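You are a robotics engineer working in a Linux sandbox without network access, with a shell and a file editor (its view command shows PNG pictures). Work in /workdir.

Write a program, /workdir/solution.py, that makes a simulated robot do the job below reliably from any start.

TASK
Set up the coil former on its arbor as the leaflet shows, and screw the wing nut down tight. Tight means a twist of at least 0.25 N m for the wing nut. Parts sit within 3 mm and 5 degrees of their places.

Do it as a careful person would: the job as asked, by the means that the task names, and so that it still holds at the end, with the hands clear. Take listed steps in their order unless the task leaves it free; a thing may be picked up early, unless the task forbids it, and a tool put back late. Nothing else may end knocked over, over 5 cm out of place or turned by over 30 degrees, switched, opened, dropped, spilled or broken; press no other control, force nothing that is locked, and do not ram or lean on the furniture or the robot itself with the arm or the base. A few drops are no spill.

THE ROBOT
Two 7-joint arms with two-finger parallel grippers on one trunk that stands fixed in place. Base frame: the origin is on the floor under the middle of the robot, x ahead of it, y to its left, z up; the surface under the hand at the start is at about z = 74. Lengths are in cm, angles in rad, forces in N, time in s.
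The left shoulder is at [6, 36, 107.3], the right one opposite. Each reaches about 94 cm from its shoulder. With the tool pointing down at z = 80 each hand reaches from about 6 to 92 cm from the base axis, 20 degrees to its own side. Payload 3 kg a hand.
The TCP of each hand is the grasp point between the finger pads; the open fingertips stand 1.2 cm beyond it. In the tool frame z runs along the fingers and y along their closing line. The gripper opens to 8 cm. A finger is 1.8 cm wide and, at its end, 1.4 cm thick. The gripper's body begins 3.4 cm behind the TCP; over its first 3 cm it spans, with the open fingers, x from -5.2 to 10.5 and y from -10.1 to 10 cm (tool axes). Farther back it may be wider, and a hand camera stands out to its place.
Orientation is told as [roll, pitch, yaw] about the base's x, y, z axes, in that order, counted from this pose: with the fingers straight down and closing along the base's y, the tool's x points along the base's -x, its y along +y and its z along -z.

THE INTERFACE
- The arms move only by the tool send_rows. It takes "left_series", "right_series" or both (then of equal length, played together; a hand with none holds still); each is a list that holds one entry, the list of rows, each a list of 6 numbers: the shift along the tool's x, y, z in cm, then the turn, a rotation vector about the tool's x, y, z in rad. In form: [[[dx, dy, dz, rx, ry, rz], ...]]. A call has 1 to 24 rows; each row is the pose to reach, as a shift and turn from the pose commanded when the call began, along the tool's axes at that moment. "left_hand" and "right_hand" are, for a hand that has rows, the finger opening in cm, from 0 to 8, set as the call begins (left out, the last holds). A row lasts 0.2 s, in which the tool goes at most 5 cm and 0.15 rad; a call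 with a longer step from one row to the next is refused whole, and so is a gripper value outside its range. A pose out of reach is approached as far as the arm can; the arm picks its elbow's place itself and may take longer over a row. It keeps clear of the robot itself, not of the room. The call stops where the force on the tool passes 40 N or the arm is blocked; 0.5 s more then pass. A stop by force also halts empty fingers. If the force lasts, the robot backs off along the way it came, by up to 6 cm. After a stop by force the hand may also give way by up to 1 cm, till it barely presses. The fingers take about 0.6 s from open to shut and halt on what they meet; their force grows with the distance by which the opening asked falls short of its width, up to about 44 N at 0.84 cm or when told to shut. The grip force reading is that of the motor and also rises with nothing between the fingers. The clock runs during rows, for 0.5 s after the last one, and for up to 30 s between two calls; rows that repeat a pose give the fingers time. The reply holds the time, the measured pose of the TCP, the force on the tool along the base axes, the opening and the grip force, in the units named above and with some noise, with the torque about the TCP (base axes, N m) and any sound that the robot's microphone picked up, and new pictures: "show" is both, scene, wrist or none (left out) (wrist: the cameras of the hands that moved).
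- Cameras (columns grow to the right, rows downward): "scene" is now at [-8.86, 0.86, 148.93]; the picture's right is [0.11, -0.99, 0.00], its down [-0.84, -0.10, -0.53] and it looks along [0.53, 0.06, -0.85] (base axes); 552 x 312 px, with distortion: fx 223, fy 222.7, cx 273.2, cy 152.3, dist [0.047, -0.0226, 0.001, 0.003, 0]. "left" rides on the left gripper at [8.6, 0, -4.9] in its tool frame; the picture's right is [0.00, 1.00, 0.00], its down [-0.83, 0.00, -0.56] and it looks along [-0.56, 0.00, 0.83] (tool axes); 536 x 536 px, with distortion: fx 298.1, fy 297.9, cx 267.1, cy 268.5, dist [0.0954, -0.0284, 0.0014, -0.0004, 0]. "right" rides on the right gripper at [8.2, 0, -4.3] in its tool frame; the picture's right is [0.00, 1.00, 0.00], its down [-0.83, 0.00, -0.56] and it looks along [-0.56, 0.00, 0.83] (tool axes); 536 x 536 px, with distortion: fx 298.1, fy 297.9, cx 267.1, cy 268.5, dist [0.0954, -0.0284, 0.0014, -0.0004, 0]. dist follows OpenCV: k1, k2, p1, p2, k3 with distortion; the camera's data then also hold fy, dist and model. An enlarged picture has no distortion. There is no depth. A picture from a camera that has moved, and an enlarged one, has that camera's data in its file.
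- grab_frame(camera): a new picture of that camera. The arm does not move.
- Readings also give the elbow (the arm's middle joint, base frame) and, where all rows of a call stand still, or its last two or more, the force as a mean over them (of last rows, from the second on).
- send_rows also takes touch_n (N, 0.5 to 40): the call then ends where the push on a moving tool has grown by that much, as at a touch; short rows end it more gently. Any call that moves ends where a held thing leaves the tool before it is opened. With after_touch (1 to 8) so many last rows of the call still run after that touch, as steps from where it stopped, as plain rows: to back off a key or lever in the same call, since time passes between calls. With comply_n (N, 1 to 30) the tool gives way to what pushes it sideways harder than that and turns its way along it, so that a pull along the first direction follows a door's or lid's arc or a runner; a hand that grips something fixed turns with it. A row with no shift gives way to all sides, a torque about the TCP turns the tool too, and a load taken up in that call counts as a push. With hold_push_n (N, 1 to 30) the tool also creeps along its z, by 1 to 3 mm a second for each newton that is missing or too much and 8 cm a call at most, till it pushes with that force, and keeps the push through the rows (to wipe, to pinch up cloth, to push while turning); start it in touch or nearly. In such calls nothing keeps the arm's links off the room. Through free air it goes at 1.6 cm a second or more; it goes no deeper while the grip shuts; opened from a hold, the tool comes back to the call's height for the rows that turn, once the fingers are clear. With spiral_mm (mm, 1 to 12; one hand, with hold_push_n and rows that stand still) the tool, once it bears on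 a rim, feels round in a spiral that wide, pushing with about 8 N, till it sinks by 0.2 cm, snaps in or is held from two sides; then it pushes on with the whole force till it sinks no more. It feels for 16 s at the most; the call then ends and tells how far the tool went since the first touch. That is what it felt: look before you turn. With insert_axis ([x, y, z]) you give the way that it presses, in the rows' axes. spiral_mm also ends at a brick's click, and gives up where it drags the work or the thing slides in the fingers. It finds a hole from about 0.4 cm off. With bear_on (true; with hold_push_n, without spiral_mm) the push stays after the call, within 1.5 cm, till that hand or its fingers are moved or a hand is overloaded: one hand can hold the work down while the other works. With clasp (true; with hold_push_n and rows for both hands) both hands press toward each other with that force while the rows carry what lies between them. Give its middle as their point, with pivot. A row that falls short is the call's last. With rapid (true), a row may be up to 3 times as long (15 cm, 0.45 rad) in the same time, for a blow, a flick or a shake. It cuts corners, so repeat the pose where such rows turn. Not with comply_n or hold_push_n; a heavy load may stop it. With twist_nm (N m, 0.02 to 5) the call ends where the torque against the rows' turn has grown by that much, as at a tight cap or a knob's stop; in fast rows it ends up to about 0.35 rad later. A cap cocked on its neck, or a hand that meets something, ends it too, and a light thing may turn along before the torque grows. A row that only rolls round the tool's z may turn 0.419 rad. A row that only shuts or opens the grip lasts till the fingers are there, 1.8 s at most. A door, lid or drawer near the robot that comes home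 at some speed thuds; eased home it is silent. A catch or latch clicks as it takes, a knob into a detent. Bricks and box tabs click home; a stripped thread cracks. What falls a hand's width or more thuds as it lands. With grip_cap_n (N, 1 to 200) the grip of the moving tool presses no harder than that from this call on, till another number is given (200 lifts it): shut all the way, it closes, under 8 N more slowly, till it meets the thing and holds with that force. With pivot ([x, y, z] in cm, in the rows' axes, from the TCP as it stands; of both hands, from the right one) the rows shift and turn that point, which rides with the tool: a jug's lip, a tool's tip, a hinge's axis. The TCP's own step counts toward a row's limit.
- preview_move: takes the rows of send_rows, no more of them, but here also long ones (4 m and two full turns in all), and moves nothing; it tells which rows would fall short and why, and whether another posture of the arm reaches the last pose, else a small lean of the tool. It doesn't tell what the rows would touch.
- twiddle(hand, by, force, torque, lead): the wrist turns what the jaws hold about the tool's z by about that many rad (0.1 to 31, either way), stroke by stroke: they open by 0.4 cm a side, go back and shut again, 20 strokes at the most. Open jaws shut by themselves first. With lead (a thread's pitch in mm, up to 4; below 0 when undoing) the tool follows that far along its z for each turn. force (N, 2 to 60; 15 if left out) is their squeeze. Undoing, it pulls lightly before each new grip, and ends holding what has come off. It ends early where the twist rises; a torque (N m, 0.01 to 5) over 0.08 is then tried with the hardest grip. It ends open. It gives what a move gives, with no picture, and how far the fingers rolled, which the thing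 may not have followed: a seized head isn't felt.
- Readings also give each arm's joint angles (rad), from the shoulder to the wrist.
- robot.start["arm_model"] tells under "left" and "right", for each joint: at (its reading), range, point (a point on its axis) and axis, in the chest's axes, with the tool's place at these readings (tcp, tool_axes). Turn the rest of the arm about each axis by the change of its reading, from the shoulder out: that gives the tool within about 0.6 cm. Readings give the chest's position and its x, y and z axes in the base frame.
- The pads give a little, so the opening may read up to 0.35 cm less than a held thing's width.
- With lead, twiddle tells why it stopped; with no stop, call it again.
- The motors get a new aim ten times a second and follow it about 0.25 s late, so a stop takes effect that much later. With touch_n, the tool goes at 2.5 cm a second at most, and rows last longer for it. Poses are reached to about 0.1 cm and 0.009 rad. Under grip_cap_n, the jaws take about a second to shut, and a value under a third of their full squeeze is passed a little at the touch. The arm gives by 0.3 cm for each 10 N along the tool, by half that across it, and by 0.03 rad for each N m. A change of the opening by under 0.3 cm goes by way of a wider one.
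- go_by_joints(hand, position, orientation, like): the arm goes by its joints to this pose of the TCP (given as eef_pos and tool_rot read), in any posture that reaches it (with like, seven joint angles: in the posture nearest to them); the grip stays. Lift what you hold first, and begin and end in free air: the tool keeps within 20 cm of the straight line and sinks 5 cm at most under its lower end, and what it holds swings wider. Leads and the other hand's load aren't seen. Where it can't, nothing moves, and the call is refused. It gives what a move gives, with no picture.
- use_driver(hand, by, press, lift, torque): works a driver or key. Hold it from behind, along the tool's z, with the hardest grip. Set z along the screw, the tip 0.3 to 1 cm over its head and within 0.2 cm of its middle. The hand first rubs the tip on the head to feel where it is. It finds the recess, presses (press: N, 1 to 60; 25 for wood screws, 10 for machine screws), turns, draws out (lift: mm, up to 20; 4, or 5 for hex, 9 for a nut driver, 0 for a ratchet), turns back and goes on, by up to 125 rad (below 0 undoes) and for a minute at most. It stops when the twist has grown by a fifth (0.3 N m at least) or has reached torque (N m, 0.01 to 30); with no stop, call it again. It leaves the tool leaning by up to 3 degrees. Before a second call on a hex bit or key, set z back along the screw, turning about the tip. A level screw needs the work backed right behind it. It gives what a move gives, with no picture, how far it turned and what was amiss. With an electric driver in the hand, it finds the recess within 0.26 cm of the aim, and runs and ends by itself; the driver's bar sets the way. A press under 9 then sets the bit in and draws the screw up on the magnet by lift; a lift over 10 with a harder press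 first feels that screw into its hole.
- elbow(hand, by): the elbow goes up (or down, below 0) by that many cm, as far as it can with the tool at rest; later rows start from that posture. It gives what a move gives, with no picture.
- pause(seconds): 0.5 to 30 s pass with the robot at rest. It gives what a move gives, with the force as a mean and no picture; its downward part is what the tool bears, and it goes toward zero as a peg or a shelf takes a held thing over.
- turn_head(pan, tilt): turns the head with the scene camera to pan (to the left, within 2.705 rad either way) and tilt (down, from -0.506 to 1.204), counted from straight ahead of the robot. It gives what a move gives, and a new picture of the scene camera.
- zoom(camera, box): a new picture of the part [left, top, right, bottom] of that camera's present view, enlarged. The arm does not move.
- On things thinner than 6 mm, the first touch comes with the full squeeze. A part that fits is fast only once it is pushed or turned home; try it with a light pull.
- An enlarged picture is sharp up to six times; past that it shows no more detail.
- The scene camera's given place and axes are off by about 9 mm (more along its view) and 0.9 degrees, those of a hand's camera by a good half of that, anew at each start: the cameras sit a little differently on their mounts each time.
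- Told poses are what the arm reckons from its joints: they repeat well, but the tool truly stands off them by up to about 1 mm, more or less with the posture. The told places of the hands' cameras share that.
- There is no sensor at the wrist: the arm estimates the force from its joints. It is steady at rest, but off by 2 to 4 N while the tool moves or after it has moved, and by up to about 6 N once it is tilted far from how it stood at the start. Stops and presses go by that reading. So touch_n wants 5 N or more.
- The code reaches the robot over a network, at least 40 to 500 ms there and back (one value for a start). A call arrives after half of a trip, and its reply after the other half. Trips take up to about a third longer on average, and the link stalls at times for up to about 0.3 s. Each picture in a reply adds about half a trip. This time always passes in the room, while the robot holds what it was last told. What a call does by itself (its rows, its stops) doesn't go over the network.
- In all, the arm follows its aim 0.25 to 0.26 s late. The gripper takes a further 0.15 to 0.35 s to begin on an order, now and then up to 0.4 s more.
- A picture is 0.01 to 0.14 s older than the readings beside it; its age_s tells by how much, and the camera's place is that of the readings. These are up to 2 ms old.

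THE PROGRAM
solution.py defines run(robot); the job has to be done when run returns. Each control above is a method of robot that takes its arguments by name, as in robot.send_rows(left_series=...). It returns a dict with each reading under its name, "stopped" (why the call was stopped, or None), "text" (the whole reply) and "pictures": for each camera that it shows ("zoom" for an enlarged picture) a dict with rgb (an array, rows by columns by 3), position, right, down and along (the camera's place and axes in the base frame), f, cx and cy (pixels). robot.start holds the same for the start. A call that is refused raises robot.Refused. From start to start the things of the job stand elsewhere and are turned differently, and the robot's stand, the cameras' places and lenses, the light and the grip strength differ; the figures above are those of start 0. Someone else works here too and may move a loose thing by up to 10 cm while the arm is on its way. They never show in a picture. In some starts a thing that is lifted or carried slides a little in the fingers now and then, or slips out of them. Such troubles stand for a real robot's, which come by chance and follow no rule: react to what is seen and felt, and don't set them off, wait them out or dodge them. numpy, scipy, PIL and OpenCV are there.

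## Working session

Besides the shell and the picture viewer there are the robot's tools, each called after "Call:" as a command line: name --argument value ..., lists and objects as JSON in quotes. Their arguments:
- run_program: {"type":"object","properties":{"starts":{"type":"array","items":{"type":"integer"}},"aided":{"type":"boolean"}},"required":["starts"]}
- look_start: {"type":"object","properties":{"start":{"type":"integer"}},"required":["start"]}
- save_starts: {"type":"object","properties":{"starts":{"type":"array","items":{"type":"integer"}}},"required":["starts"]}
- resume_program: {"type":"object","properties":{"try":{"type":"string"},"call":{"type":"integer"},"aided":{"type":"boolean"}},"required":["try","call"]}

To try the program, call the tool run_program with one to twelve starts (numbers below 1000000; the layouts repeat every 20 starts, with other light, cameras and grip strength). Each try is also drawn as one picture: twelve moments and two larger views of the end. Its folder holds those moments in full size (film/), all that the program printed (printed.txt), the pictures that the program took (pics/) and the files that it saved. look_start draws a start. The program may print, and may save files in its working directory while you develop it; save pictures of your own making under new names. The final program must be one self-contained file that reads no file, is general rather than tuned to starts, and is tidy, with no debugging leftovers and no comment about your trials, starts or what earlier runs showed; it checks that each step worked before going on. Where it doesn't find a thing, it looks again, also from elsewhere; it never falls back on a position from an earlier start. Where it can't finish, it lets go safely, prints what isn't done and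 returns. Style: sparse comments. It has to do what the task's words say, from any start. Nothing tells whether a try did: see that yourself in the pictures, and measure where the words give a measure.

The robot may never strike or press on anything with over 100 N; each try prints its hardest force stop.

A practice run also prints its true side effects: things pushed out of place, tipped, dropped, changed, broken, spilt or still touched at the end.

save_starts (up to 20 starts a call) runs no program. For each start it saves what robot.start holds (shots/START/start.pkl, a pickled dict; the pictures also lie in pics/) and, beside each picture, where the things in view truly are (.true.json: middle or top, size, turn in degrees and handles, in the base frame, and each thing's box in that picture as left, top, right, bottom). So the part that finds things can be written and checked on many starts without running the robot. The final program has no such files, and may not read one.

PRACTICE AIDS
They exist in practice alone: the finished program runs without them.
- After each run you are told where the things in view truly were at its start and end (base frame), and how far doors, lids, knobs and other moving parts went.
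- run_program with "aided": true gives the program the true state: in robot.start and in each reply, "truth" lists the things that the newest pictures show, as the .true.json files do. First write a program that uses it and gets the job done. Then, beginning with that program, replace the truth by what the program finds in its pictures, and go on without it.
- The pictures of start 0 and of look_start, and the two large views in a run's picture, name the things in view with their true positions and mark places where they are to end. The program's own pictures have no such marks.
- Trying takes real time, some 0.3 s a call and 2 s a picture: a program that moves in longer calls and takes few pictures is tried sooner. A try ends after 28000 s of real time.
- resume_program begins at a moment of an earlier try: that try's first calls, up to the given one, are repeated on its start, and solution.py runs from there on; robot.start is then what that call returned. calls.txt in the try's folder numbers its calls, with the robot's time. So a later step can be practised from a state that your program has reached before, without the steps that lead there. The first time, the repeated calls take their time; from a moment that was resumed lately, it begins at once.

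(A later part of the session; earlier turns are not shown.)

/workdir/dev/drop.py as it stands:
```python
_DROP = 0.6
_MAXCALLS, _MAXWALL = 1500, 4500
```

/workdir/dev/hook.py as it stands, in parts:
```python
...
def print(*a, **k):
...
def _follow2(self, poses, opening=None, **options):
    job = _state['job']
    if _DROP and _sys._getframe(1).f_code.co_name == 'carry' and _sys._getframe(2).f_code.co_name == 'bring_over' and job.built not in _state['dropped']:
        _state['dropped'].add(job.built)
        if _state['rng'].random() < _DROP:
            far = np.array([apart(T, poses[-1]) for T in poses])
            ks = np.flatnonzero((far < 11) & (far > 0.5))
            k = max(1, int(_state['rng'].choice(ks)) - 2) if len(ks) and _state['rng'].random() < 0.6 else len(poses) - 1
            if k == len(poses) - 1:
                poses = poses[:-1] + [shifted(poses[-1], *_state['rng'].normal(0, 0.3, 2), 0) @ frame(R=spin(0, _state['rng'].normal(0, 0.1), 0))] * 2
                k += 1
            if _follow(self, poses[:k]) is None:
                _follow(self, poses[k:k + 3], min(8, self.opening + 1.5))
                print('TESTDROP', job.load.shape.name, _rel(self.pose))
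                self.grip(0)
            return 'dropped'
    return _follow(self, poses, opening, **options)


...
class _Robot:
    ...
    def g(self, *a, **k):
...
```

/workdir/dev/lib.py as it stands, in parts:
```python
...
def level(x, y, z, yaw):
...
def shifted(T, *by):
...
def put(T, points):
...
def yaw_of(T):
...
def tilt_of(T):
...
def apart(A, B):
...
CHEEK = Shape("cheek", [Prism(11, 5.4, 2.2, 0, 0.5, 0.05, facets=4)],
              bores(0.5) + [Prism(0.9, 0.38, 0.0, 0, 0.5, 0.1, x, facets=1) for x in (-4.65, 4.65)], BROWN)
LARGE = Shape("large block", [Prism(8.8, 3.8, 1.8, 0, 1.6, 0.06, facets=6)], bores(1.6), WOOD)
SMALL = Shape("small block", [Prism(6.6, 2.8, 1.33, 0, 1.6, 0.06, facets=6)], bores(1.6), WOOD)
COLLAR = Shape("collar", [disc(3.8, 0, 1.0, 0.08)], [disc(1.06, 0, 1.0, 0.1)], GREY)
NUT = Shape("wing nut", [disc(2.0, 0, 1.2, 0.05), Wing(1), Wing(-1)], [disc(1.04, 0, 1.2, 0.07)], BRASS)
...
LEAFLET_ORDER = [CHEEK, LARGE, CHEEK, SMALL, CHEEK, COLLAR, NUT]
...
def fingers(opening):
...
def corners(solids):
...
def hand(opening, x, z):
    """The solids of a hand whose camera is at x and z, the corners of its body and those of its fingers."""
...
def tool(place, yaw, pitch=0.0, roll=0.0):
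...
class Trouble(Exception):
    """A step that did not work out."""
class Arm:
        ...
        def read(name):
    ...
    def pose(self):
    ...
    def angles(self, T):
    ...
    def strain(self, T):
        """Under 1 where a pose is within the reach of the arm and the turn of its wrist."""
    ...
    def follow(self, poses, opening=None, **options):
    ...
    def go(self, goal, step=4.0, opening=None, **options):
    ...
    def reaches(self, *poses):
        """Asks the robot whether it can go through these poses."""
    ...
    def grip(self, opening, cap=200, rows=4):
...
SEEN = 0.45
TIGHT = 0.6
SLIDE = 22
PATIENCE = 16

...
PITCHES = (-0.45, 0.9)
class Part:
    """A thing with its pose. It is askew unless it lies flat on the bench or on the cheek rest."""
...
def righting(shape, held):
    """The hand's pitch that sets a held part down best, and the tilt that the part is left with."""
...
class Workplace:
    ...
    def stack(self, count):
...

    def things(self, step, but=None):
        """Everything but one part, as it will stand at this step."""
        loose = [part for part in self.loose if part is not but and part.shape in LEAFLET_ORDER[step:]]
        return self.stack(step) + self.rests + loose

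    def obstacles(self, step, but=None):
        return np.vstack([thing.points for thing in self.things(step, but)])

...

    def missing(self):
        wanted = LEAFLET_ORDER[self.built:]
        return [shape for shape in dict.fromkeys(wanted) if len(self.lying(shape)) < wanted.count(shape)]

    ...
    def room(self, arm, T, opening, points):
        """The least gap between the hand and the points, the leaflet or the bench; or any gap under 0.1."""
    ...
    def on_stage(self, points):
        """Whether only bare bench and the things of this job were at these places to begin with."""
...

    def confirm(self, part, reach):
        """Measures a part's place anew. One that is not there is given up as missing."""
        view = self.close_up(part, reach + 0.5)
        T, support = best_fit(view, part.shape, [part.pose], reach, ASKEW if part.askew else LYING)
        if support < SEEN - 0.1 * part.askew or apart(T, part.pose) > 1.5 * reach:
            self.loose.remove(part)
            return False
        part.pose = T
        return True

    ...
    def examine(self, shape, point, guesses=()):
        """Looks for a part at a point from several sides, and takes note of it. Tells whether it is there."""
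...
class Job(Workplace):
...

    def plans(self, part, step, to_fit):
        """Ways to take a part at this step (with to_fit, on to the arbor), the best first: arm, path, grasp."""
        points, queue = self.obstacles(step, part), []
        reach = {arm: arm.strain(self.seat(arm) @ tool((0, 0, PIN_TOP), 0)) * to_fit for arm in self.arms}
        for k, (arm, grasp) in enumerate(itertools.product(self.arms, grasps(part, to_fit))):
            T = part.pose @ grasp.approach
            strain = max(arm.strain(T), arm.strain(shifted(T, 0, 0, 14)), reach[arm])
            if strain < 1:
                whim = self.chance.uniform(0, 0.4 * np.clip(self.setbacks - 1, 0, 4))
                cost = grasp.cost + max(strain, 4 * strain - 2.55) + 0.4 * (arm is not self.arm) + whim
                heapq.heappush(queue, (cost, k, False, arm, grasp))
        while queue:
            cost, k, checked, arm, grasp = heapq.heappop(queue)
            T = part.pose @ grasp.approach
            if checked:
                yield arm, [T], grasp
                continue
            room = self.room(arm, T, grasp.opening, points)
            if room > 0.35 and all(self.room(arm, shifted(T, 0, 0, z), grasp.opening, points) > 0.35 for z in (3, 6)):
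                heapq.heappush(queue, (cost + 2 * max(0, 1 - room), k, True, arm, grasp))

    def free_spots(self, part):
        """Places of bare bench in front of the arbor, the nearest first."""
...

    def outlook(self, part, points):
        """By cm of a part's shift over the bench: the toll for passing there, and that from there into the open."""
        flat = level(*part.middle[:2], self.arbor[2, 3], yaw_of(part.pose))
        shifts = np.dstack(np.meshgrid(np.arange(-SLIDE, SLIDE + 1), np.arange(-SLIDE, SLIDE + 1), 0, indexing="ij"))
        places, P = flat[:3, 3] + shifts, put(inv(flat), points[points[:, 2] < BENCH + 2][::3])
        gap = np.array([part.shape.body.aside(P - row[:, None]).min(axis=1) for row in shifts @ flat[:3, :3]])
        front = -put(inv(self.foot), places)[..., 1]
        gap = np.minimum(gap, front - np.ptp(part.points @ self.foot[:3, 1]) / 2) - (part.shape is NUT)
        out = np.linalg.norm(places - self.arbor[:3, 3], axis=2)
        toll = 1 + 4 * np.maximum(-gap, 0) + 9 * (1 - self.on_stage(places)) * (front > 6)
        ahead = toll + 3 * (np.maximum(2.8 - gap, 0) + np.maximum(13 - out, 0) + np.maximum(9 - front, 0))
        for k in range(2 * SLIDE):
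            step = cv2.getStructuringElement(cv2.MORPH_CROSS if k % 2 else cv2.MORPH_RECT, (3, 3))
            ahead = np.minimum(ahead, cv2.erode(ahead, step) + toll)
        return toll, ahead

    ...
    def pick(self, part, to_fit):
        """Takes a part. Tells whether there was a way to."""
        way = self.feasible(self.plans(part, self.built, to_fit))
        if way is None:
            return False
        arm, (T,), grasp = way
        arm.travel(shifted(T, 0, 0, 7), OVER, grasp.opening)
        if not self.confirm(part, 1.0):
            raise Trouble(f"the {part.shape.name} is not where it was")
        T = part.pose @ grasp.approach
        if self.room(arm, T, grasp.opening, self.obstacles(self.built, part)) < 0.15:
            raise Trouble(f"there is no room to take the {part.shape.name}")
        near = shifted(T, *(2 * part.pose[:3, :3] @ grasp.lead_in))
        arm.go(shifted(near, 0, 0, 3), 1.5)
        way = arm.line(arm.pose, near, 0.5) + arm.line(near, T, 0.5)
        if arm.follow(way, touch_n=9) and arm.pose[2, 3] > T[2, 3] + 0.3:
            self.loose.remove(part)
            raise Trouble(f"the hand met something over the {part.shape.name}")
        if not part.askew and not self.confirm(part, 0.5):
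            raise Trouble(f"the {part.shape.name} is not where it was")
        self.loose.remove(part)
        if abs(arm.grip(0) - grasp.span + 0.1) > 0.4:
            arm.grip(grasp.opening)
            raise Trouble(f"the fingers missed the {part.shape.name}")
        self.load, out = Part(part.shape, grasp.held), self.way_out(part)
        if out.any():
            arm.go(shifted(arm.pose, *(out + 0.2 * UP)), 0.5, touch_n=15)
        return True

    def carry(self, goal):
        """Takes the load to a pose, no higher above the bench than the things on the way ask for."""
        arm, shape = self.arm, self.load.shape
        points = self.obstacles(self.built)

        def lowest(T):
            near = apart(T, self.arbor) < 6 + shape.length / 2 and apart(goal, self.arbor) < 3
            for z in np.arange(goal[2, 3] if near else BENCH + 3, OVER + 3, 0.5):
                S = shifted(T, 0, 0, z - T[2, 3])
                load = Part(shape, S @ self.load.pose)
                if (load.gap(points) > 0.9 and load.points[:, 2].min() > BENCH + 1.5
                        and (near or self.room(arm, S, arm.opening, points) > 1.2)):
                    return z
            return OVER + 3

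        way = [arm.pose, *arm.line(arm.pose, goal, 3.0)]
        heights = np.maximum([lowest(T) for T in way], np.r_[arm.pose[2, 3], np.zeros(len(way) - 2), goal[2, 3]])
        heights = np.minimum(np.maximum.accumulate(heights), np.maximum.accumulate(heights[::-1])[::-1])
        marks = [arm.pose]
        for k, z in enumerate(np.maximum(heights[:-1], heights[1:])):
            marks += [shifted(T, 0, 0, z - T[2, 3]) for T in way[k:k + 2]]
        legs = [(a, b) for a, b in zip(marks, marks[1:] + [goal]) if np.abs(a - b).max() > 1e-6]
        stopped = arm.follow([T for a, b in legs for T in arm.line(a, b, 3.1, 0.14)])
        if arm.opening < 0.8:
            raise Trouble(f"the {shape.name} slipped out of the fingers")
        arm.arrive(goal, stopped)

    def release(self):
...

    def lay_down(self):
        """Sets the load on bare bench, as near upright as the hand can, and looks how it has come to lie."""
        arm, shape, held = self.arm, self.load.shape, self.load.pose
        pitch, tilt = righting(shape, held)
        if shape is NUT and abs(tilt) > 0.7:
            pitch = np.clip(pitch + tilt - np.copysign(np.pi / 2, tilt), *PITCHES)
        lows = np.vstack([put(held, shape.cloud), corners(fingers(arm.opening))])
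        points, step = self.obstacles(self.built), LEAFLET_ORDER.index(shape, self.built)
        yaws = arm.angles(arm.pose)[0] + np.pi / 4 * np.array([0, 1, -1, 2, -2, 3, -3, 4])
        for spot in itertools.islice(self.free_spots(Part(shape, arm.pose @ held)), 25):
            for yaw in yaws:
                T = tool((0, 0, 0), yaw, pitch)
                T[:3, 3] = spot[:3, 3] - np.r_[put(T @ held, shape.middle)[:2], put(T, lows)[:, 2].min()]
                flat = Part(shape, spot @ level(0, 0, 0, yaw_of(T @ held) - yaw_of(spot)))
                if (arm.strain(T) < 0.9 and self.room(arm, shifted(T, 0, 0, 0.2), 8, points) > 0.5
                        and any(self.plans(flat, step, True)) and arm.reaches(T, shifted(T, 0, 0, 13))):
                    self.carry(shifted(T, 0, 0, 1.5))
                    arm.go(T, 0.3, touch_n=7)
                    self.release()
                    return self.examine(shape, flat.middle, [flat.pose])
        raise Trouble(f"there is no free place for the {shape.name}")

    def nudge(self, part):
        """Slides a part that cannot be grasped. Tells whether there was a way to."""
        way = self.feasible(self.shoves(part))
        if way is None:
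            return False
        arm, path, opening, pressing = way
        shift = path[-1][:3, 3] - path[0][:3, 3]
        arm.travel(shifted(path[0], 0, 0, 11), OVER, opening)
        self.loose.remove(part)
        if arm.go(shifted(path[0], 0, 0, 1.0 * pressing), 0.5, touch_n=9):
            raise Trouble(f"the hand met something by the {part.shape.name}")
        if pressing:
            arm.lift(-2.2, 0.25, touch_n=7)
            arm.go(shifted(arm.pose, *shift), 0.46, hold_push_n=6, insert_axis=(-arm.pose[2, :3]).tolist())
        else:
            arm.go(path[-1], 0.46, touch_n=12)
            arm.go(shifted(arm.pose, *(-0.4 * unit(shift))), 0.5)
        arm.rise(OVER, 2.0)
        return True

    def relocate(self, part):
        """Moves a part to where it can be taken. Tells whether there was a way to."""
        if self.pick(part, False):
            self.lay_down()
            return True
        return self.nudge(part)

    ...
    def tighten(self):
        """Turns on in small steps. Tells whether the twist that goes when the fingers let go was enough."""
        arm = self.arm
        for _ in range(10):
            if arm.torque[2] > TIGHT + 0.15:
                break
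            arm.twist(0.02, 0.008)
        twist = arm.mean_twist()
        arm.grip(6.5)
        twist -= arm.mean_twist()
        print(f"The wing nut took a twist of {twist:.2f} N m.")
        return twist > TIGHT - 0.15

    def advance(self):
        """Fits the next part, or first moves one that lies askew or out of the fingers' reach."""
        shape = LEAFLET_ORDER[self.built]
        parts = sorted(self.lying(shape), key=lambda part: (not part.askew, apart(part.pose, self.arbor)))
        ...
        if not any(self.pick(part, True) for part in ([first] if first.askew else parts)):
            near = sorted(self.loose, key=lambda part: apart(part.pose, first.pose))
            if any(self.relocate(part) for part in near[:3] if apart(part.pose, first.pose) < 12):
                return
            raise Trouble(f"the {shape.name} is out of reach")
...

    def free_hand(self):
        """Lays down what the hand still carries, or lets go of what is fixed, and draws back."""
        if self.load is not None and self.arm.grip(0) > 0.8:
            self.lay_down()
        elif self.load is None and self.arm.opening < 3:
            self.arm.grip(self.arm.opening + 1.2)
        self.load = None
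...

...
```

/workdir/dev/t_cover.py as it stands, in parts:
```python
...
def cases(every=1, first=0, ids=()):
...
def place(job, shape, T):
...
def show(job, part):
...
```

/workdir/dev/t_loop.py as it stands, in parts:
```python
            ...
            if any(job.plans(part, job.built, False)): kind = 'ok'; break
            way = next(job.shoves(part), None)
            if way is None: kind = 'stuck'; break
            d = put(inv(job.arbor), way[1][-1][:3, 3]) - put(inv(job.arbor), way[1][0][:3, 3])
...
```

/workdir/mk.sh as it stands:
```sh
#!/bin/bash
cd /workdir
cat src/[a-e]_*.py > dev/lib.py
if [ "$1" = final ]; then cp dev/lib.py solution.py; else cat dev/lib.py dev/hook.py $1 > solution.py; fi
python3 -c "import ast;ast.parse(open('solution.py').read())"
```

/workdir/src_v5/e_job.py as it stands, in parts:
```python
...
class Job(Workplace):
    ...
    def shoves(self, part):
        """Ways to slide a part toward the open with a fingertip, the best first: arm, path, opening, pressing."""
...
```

```bash
cd /workdir && python3 - <<'E'
import re
def sub(path, old, new, n=1):
    s=open(path).read(); assert s.count(old)>=1, old; 
    assert n==0 or s.count(old)==n, (old, s.count(old))
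    open(path,'w').write(s.replace(old,new))
D,E='src/d_job.py','src/e_job.py'
sub(D,"TIGHT = 0.6\n","TIGHT = 0.6\nEMPTY = 1.4\n")
sub(E,"arm.opening < 0.8","arm.opening < EMPTY",3)
sub(E,'''        if self.load is not None and self.arm.grip(0) > 0.8:
            self.lay_down()
        elif self.load is None and self.arm.opening < 3:
''','''        if self.load is not None and self.arm.grip(0) > EMPTY:
            self.lay_down()
        elif self.arm.opening < 3:
''')
sub(E,"        for _ in range(10):\n            if arm.torque","        for _ in range(40):\n            if arm.torque")
sub(D,'''    def confirm(self, part, reach):''','''    def confirm(self, part, reach, least=SEEN):''')
sub(D,"if support < SEEN - 0.1 * part.askew or","if support < least - 0.1 * part.askew or")
sub(E,'''        if arm.follow(way, touch_n=9) and arm.pose[2, 3] > T[2, 3] + 0.3:
            self.loose.remove(part)
            raise Trouble(f"the hand met something over the {part.shape.name}")
        if not part.askew and not self.confirm(part, 0.5):''','''        if arm.follow(way, touch_n=9) and arm.pose[2, 3] > T[2, 3] + 0.3:
            self.loose.remove(part)
            raise Trouble(f"the hand met something over the {part.shape.name}")
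        if not part.askew and not self.confirm(part, 0.5, SEEN - 0.18):''')
sub(D,'''    def things(self, step, but=None):
        """Everything but one part, as it will stand at this step."""
        loose = [part for part in self.loose if part is not but and part.shape in LEAFLET_ORDER[step:]]
        return self.stack(step) + self.rests + loose

    def obstacles(self, step, but=None):
        return np.vstack([thing.points for thing in self.things(step, but)])''','''    def things(self, step, *but):
        """Everything but some parts, as it will stand at this step."""
        loose = [part for part in self.loose if part not in but and part.shape in LEAFLET_ORDER[step:]]
        return self.stack(step) + self.rests + loose

    def obstacles(self, step, *but):
        return np.vstack([thing.points for thing in self.things(step, *but)])''')
sub(E,'''    def plans(self, part, step, to_fit):
        """Ways to take a part at this step (with to_fit, on to the arbor), the best first: arm, path, grasp."""
        points, queue = self.obstacles(step, part), []''','''    def plans(self, part, step, to_fit, *gone):
        """Ways to take a part at this step (with to_fit, on to the arbor), the best first: arm, path, grasp."""
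        points, queue = self.obstacles(step, part, *gone), []''')
sub(E,'''        """Moves a part to where it can be taken. Tells whether there was a way to."""
        if self.pick(part, False):
            self.lay_down()
            return True
        return self.nudge(part)''','''        """Moves a part to where it can be taken, or a neighbour that bars the hand. Tells whether there was a way to."""
        barring = (other for other in self.neighbours(part)[1:] if any(self.plans(part, self.built, False, other)))
        if self.pick(part, False) or any(self.pick(other, False) for other in barring):
            self.lay_down()
            return True
        return self.nudge(part)''')
sub(E,'''            near = sorted(self.loose, key=lambda part: apart(part.pose, first.pose))
            if any(self.relocate(part) for part in near[:3] if apart(part.pose, first.pose) < 12):
''','''            if any(self.relocate(part) for part in self.neighbours(first)[:3]):
''')
sub(D,'''    def missing(self):''','''    def neighbours(self, part):
        """The part itself, then those around it."""
        near = [other for other in self.loose if apart(other.pose, part.pose) < 13]
        return sorted(near, key=lambda other: apart(other.pose, part.pose))

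    def missing(self):''')
old=open(E).read()
a=old.index('    def lay_down(self):'); b=old.index('    def nudge(self, part):')
new='''    def lay_down(self):
        """Sets the load on bare bench and looks how it has come to lie."""
        arm = self.arm
        for T, flat in self.set_downs():
            if arm.reaches(T, shifted(T, 0, 0, 13)):
                self.carry(shifted(T, 0, 0, 1.5))
                arm.go(T, 0.3, touch_n=7)
                self.release()
                return self.examine(flat.shape, flat.middle, [flat.pose])
        raise Trouble(f"there is no free place for the {self.load.shape.name}")

'''
old=old[:a]+new+old[b:]
a=old.index('    def outlook(self, part, points):')
new='''    def set_downs(self):
        """Poses in which the hand sets its load down as near upright as it can, each with the part as it should lie."""
        arm, shape, held = self.arm, self.load.shape, self.load.pose
        pitch, tilt = righting(shape, held)
        if shape is NUT and abs(tilt) > 0.6:
            pitch = np.clip(pitch + tilt - np.copysign(np.pi / 2, tilt), *PITCHES)
        lows = np.vstack([put(held, shape.cloud), corners(fingers(arm.opening))])
        points, step = self.obstacles(self.built), LEAFLET_ORDER.index(shape, self.built)
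        spots = itertools.islice(self.free_spots(Part(shape, arm.pose @ held)), 25)
        yaws = arm.angles(arm.pose)[0] + np.pi / 4 * np.array([0, 1, -1, 2, -2, 3, -3, 4])
        for share, spot, yaw in itertools.product((1, 0.9, 0.8, 0.65), spots, yaws):
            T = tool((0, 0, 0), yaw, share * pitch)
            T[:3, 3] = spot[:3, 3] - np.r_[put(T @ held, shape.middle)[:2], put(T, lows)[:, 2].min() - 0.1]
            flat = Part(shape, level(*spot[:3, 3], yaw_of(T @ held)))
            if arm.strain(T) < 0.9 and self.room(arm, T, 8, points) > 0.5 and any(self.plans(flat, step, True)):
                yield T, flat

'''
old=old[:a]+new+old[a:]
open(E,'w').write(old)
sub(E,'''        toll = 1 + 4 * np.maximum(-gap, 0) + 9 * (1 - self.on_stage(places)) * (front > 6)
''','''        strange = 1 - np.mean([self.on_stage(places + P) for P in (part.points - part.middle)[::20] * (1.2, 1.2, 0)], axis=0)
        toll = 1 + 4 * np.maximum(-gap, 0) + 12 * strange
''')
sub('dev/hook.py',"_state['rng'].normal(0, 0.1)","_state['rng'].uniform(-0.1, 0.1)")
E
grep -n "on_stage\|self.stage" src/*.py; python3 - <<'E'
import sys; sys.path.insert(0,'/workdir/dev')
from lib import *
for s in (CHEEK,LARGE,SMALL,COLLAR,NUT): print(s.name,len(s.cloud))
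E
grep -n "def job_at" -A25 dev/sim.py
```

```text
src/d_job.py:100:        self.arbor = self.foot = self.overview = self.stage = self.load = None
src/d_job.py:169:    def on_stage(self, points):
src/d_job.py:171:        return sample(self.stage, self.overview.project(points))
src/d_job.py:236:        self.stage = cv2.medianBlur(np.uint8(bare(self.overview, 0.15) | np.any(own, axis=0)), 7)
src/d_job.py:288:        prior = self.on_stage(P) / (1 + (np.linalg.norm(near, axis=2) / 30) ** 2)
src/e_job.py:41:            if gap > 1 and apart(spot, self.arbor) > 12 and self.on_stage(put(spot, around)[None]).mean() > 0.95:
src/e_job.py:70:        strange = 1 - np.mean([self.on_stage(places + P) for P in (part.points - part.middle)[::20] * (1.2, 1.2, 0)], axis=0)
src/e_job.py:391:        if self.stage is None:
cheek 90
large block 181
small block 164
collar 97
wing nut 105
138:def job_at(s, step):
139-    """The job at layout s with `step` parts built and the next one in the hand."""
140-    from t_clear import layout
141-    r = R_(); r.start = pickle.load(open(f'shots/{s}/start.pkl', 'rb'))
142-    job = Job(r); A, F, parts, rest = layout(s)
143-    job.arbor, job.foot = A, F
144-    job.loose = sorted([Part(a, b) for a, b in parts], key=lambda p: apart(p.pose, A))
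145-    job.rests = [Part(REST, shifted(p.pose, 0, 0, -1.7)) for p in job.loose if p.shape is CHEEK]
146-    job.on_stage = lambda P: np.float32((P[..., 0] > A[0, 3] - 29) & (P[..., 1] > A[1, 3] - 31) & (job.foot[:3, 1] @ (P - job.foot[:3, 3]).reshape(-1, 3).T < 0).reshape(P.shape[:-1]))
147-    job.built = step
148-    taken = []
149-    for shape in LEAFLET_ORDER[:step + 1]:
150-        taken.append(job.lying(shape)[0]); job.loose.remove(taken[-1])
151-    return job, taken[-1]
152-
153-
154-if __name__ == '__main__':
155-    rng = np.random.default_rng(int(sys.argv[1]))
156-    out = []
157-    for s in map(int, sys.argv[2:]):
158-        for step in range(7):
159-            t0 = time.time()
160-            job, part = job_at(s, step)
161-            scene = Scene(job.things(step), job.arbor, job.foot)
162-            way = unit((part.pose[:3, 3] - job.arbor[:3, 3]) * (1, 1, 0))
163-            poses, vs = [], []
```

```bash
cd /workdir && python3 - <<'E'
def sub(path, old, new, n=1):
    s=open(path).read(); assert s.count(old)==n, (old, s.count(old))
    open(path,'w').write(s.replace(old,new))
E='src/e_job.py'
sub(E,'''        strange = 1 - np.mean([self.on_stage(places + P) for P in (part.points - part.middle)[::20] * (1.2, 1.2, 0)], axis=0)
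        toll = 1 + 4 * np.maximum(-gap, 0) + 12 * strange
''','''        known = np.mean([self.on_stage(places + P) for P in (part.points - part.middle)[::13] * (1.3, 1.3, 0)], axis=0)
        toll = 1 + 4 * np.maximum(-gap, 0) + 20 * (1 - known) * (out > 21)
''')
sub('dev/t_loop.py','''            way = next(job.shoves(part), None)
''','''            job.loose.append(part)
            bar = [o for o in job.neighbours(part)[1:] if any(job.plans(part, job.built, False, o)) and any(job.plans(o, job.built, False))]
            job.loose.remove(part)
            if bar: kind = 'ok'; count['bar'][shape.name] += 1; break
            way = next(job.shoves(part), None)
''')
E
cat > dev/t_set.py <<'E'
import sys; sys.path.insert(0, 'dev')
from t_cover import *
count = collections.Counter(); t0 = time.time()
for k, s, job, shape, T in cases(int(sys.argv[1]), int(sys.argv[2])):
    if len(sys.argv) > 3 and shape is not NUT: continue
    part = place(job, shape, T)
    if part is None or any(job.plans(part, job.built, True)): continue
    pl = next(job.plans(part, job.built, False), None)
    if pl is None: continue
    arm, (H,), g = pl
    job.arm = arm; arm.reading = H; arm.opening = g.span; job.load = Part(shape, g.held)
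    t = time.time(); r = next(job.set_downs(), None)
    if r is None: count[shape.name, 'none'] += 1; print(k, shape.name, show(job, part), 'NONE', righting(shape, g.held))
    else:
        Q = r[0] @ g.held
        tl = tilt_of(Q) if shape is NUT else min(tilt_of(Q), np.pi - tilt_of(Q))
        count[shape.name, round(float(tl) * 5) / 5] += 1
        if time.time() - t > 3: print('slow', time.time() - t)
print(sorted(count.items(), key=str), time.time() - t0)
E
./mk.sh dev/drop.py; export OMP_NUM_THREADS=1 OPENBLAS_NUM_THREADS=1; (timeout 500 python3 dev/t_set.py 4 0 > /tmp/a.txt 2>&1 &) ; timeout 500 python3 dev/t_set.py 1 0 nut; sleep 20; cat /tmp/a.txt
```

```text
[(('wing nut', 0.0), 39), (('wing nut', 0.2), 1), (('wing nut', 0.4), 21), (('wing nut', 0.6), 1), (('wing nut', 1.6), 85), (('wing nut', 1.8), 3), (('wing nut', 2.0), 4), (('wing nut', 2.2), 1)] 23.324890613555908
```

```bash
cd /workdir; sleep 30; cat /tmp/a.txt; export OMP_NUM_THREADS=1 OPENBLAS_NUM_THREADS=1; (timeout 1700 python3 dev/t_loop.py 8 0 > /tmp/a.txt 2>&1 &) ; (timeout 1700 python3 dev/t_loop.py 8 3 > /tmp/b.txt 2>&1 &); sleep 420; tail -n 30 /tmp/a.txt /tmp/b.txt | cut -c1-260
```

```text
[(('cheek', 0.0), 16), (('cheek', 0.2), 9), (('cheek', 0.4), 2), (('cheek', 0.6), 2), (('collar', 0.0), 13), (('collar', 0.2), 1), (('collar', 0.4), 1), (('large block', 0.0), 7), (('large block', 0.4), 1), (('small block', 0.0), 16), (('small block', 0.4), 10), (('small block', 0.6), 1), (('wing nut', 0.0), 3), (('wing nut', 0.2), 1), (('wing nut', 0.4), 3), (('wing nut', 1.6), 25), (('wing nut', 1.8), 1), (('wing nut', 2.0), 1)] 53.43010687828064
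==> /tmp/a.txt <==
584 5 1 large block stuck (-1.4,9.5,0.8 yaw 0.1 ex 0.00 ey 0.00) push[5,0] (2.4,9.4,0.8 yaw 0.1 ex 0.00 ey 0.00) push[4,0] (5.3,9.4,0.8 yaw 0.1 ex 0.00 ey 0.00)
728 6 3 small block stuck (-1.2,9.0,0.8 yaw -0.1 ex 0.00 ey 0.00) push[6,0] (3.6,8.7,0.8 yaw -0.2 ex 0.00 ey 0.00) drag[5,-2] (4.8,8.3,0.8 yaw -0.3 ex 0.00 ey 0.00) push[3,1] (6.8,8.8,0.8 yaw -0.3 ex 0.00 ey 0.00)
792 7 0 cheek loop (1.9,5.5,1.0 yaw -0.4 ex 0.11 ey -0.14) drag[-2,2] (-0.2,7.4,0.2 yaw -0.3 ex 0.00 ey 0.00) drag[-10,0] (-9.8,7.7,0.2 yaw -0.2 ex 0.00 ey 0.00) drag[-3,-1] (-12.3,6.7,0.2 yaw -0.2 ex 0.00 ey 0.00)
800 7 1 large block stuck (0.3,9.9,0.8 yaw 0.0 ex 0.00 ey 0.00) push[-4,0] (-2.5,9.8,0.8 yaw 0.0 ex 0.00 ey 0.00) push[-5,0] (-6.3,9.6,0.8 yaw 0.0 ex 0.00 ey 0.00)
912 8 1 large block stuck (-3.0,9.8,0.8 yaw 0.2 ex 0.00 ey 0.00) push[-3,0] (-4.9,9.5,0.8 yaw 0.3 ex 0.00 ey 0.00) push[-3,0] (-6.8,9.4,0.8 yaw 0.3 ex 0.00 ey 0.00)
928 8 2 cheek loop (-0.6,3.7,2.9 yaw -0.1 ex 0.12 ey -0.91) push[-4,4] (-0.2,3.6,2.6 yaw -0.0 ex 0.00 ey -0.95) push[-9,4] (-0.4,3.4,2.7 yaw -0.0 ex 0.00 ey -0.96) push[-9,4] (-3.1,3.7,2.6 yaw 0.1 ex -0.00 ey -0.94)
936 8 2 cheek stuck (-0.4,4.8,2.7 yaw -0.2 ex 0.20 ey -0.69) push[-8,3] (-1.1,5.0,1.3 yaw -0.1 ex 0.01 ey -0.03) drag[-8,3] (-9.2,8.3,0.2 yaw -0.1 ex 0.00 ey 0.00) drag[-2,-2] (-11.1,6.4,0.2 yaw -0.1 ex 0.00 ey 0.00)
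944 8 3 small block stuck (-2.3,11.4,1.4 yaw 0.0 ex -0.00 ey -1.00) push[4,0] (0.5,11.5,1.4 yaw 0.1 ex 0.00 ey 1.00) push[5,0] (4.7,11.5,1.4 yaw 0.2 ex 0.00 ey 1.00) push[3,0] (6.3,11.6,1.4 yaw 0.2 ex 0.00 ey 1.00)
1136 10 1 large block stuck (0.5,11.1,0.8 yaw -0.0 ex 0.00 ey 0.00) push[-5,0] (-3.4,10.9,0.8 yaw -0.0 ex 0.00 ey 0.00)
1360 12 1 large block stuck (4.6,9.7,0.8 yaw -0.1 ex 0.00 ey 0.00) drag[10,0] (7.3,9.7,0.8 yaw -0.1 ex 0.00 ey 0.00) push[7,0] (13.1,9.7,0.8 yaw -0.1 ex 0.00 ey 0.00) push[3,0] (15.6,9.7,0.8 yaw -0.0 ex 0.00 ey 0.00)
1472 13 1 large block stuck (1.0,8.1,0.8 yaw -0.2 ex 0.00 ey 0.00) push[3,0] (2.8,8.1,0.8 yaw -0.2 ex 0.00 ey 0.00) push[3,1] (4.5,8.6,0.8 yaw -0.3 ex 0.00 ey 0.00)
1504 13 3 small block stuck (-0.2,9.2,0.8 yaw 0.2 ex 0.00 ey 0.00)
1528 13 4 cheek loop (0.1,0.5,10.7 yaw 0.2 ex -0.40 ey -0.81) push[-4,-9] (0.1,0.5,10.7 yaw 0.2 ex -0.40 ey -0.81) push[-4,-9] (0.0,0.5,10.7 yaw 0.2 ex -0.34 ey -0.83) push[-0,-10] (0.1,0.5,10.7 yaw 0.2 ex -0.40 ey -0.81)
1584 14 1 large block stuck (-1.9,11.2,1.3 yaw 0.0 ex 0.02 ey -0.28) push[-3,0] (-3.7,11.1,1.3 yaw 0.1 ex 0.08 ey -0.14) drag[-5,-2] (-5.2,10.6,0.8 yaw 0.1 ex 0.00 ey 0.00)
1696 15 1 large block stuck (0.3,8.9,0.8 yaw -0.0 ex 0.00 ey 0.00) push[6,0] (5.1,8.5,0.8 yaw -0.1 ex 0.00 ey 0.00)
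1728 15 3 small block loop (-1.0,7.0,1.4 yaw -1.4 ex -0.00 ey 1.00) push[4,0] (-1.0,7.1,1.4 yaw -1.4 ex 0.00 ey 1.00) push[6,0] (1.3,7.3,0.8 yaw -1.4 ex 0.00 ey 0.00) push[4,0] (3.2,7.7,0.8 yaw -0.7 ex 0.00 ey 0.00)
1928 17 1 large block stuck (0.6,11.3,0.8 yaw 0.1 ex 0.00 ey 0.00) push[6,0] (5.4,11.2,0.8 yaw 0.1 ex 0.00 ey 0.00) push[3,0] (7.8,11.2,0.8 yaw 0.1 ex 0.00 ey 0.00)
1952 17 3 small block stuck (-0.9,11.2,0.8 yaw -0.2 ex 0.00 ey 0.00) push[7,0] (4.3,11.9,0.8 yaw 0.0 ex 0.00 ey 0.00)
2056 18 2 cheek stuck (1.2,5.1,1.0 yaw -0.2 ex 0.06 ey -0.21) drag[2,2] (3.1,6.1,0.8 yaw 0.1 ex -0.02 ey -0.18) drag[-3,1] (0.6,7.3,0.2 yaw 0.0 ex 0.00 ey 0.00) drag[-4,-0] (-3.1,7.2,0.2 yaw 0.0 ex 0.00 ey 0.00)
2064 18 3 small block loop (-0.9,8.5,1.4 yaw -0.3 ex -0.00 ey 1.00) push[3,-1] (0.9,8.0,1.4 yaw -0.2 ex 0.00 ey 1.00) push[3,1] (2.6,8.3,1.4 yaw -0.4 ex 0.00 ey 1.00) push[-2,-2] (2.1,8.2,1.4 yaw -0.5 ex 0.00 ey 1.00)
2144 19 1 large block loop (-2.3,7.4,1.4 yaw 0.1 ex -0.14 ey 0.07) push[4,0] (1.3,7.3,0.8 yaw 0.1 ex 0.00 ey 0.00) push[6,-2] (3.8,6.5,0.8 yaw 0.2 ex 0.00 ey 0.00) push[3,-1] (3.7,6.5,0.8 yaw 0.2 ex 0.00 ey 0.00)
2176 19 3 small block stuck (3.0,9.7,0.8 yaw -0.7 ex 0.00 ey 0.00)
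2208 19 5 collar stuck (3.0,9.7,0.5 yaw -1.4 ex 0.00 ey 0.00)
cheek {'loop': 3, 'ok0': 19, 'ok1': 20, 'ok2': 16, 'ok3': 9, 'ok4': 5, 'ok5': 1, 'ok6': 1, 'seated': 14, 'stuck': 4}
large block {'loop': 1, 'ok0': 14, 'ok1': 3, 'ok2': 4, 'ok4': 1, 'ok5': 1, 'seated': 1, 'stuck': 11}
small block {'loop': 2, 'ok0': 13, 'ok1': 2, 'ok2': 3, 'ok5': 1, 'seated': 2, 'stuck': 8}
collar {'ok0': 15, 'ok1': 7, 'seated': 3, 'stuck': 1}
wing nut {'ok0': 16, 'ok1': 2, 'ok3': 1, 'ok4': 1, 'seated': 18, 'stuck': 1}
bar {'cheek': 2}
386.5741493701935

==> /tmp/b.txt <==
43 0 2 cheek stuck (-4.3,6.5,2.4 yaw -0.2 ex 0.00 ey 0.84) push[-4,2] (-5.3,8.2,0.8 yaw -0.2 ex 0.10 ey 0.02) drag[-4,0] (-9.0,8.2,0.2 yaw -0.3 ex 0.00 ey 0.00) drag[-2,-2] (-11.0,6.2,0.2 yaw -0.2 ex 0.00 ey 0.00)
83 0 5 collar stuck (1.4,7.6,0.5 yaw 0.3 ex 0.00 ey 0.00)
91 0 5 collar stuck (0.9,6.6,0.5 yaw -0.1 ex 0.00 ey 0.00)
147 1 2 cheek stuck (-9.0,6.9,0.7 yaw 1.3 ex -0.05 ey 0.09) drag[1,-3] (-8.7,5.4,0.6 yaw 1.4 ex -0.03 ey 0.10)
779 6 6 wing nut stuck (0.6,7.7,1.0 yaw -0.5 ex 0.18 ey -0.98 down)
819 7 2 cheek loop (0.4,-4.2,2.5 yaw 0.0 ex 0.00 ey 0.87) push[-6,-6] (0.3,-4.0,2.5 yaw 0.0 ex -0.00 ey 0.88) push[-6,-6] (0.2,-4.0,2.5 yaw 0.0 ex -0.00 ey 0.88) push[-6,-6] (0.2,-4.0,2.5 yaw 0.0 ex -0.00 ey 0.88)
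931 8 2 cheek stuck (-5.7,3.5,2.5 yaw 0.2 ex 0.00 ey -0.87) push[-2,4] (-6.3,7.8,0.2 yaw 0.1 ex 0.00 ey 0.00) drag[-3,0] (-9.1,7.8,0.2 yaw 0.1 ex 0.00 ey 0.00) drag[-2,-2] (-11.0,5.8,0.2 yaw 0.1 ex 0.00 ey 0.00)
987 8 5 collar stuck (0.0,8.1,0.5 yaw -0.3 ex 0.00 ey 0.00)
1107 9 6 wing nut stuck (-2.6,8.7,0.6 yaw 1.1 ex 0.00 ey 0.00) push[3,0] (-0.6,8.5,0.6 yaw 1.0 ex 0.00 ey 0.00)
1115 9 6 wing nut stuck (-2.0,8.4,1.0 yaw -1.4 ex 0.33 ey 0.94 down) push[3,0] (-0.3,8.5,1.2 yaw 1.4 ex -0.00 ey 0.82 down)
1467 13 0 cheek loop (-0.1,7.1,0.2 yaw -0.1 ex 0.00 ey 0.00) drag[-10,0] (-9.9,7.3,0.2 yaw -0.0 ex 0.00 ey 0.00) drag[-3,0] (-12.6,7.3,0.2 yaw -0.0 ex 0.00 ey 0.00) drag[3,0] (-9.9,7.3,0.2 yaw -0.0 ex 0.00 ey 0.00)
1475 13 1 large block stuck (1.5,9.7,0.8 yaw -0.1 ex 0.00 ey 0.00) push[4,0] (4.4,9.7,0.8 yaw -0.1 ex 0.00 ey 0.00)
1707 15 1 large block stuck (2.6,9.4,1.4 yaw -0.0 ex -0.00 ey 0.31) drag[4,-4] (3.5,8.4,0.8 yaw -0.1 ex 0.00 ey 0.00) drag[5,-2] (4.7,8.1,0.8 yaw -0.2 ex 0.00 ey 0.00)
cheek {'loop': 2, 'ok0': 40, 'ok1': 23, 'ok2': 13, 'stuck': 3}
large block {'ok0': 21, 'ok1': 7, 'ok2': 4, 'ok5': 1, 'stuck': 2}
small block {'ok0': 28, 'ok1': 4, 'ok2': 5}
collar {'ok0': 27, 'ok1': 3, 'stuck': 3}
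wing nut {'ok0': 29, 'ok1': 4, 'ok2': 2, 'ok3': 1, 'seated': 1, 'stuck': 3}
bar {'cheek': 2}
240.1677029132843
```

```bash
cd /workdir && cat > dev/drop.py <<'E'
_DROP = 0.45
_MAXCALLS, _MAXWALL = 1500, 4500
E
./mk.sh dev/drop.py && rm -rf src_v5 && cp -r src src_v5 && cat > dev/k.sh <<'E'
#!/bin/bash
# key events, short
for r in "$@"; do python3 dev/tr.py $r | grep -v preview | sed 's/sup \[\([0-9.]*\)[^]]*\]/\1/; s/ err.*//; s/(the readings.*//; s/ wall [0-9]*)/)/' | cut -c1-125 | uniq | head -${N:-50}; done
E
chmod +x dev/k.sh
```

```text
(no output)
```

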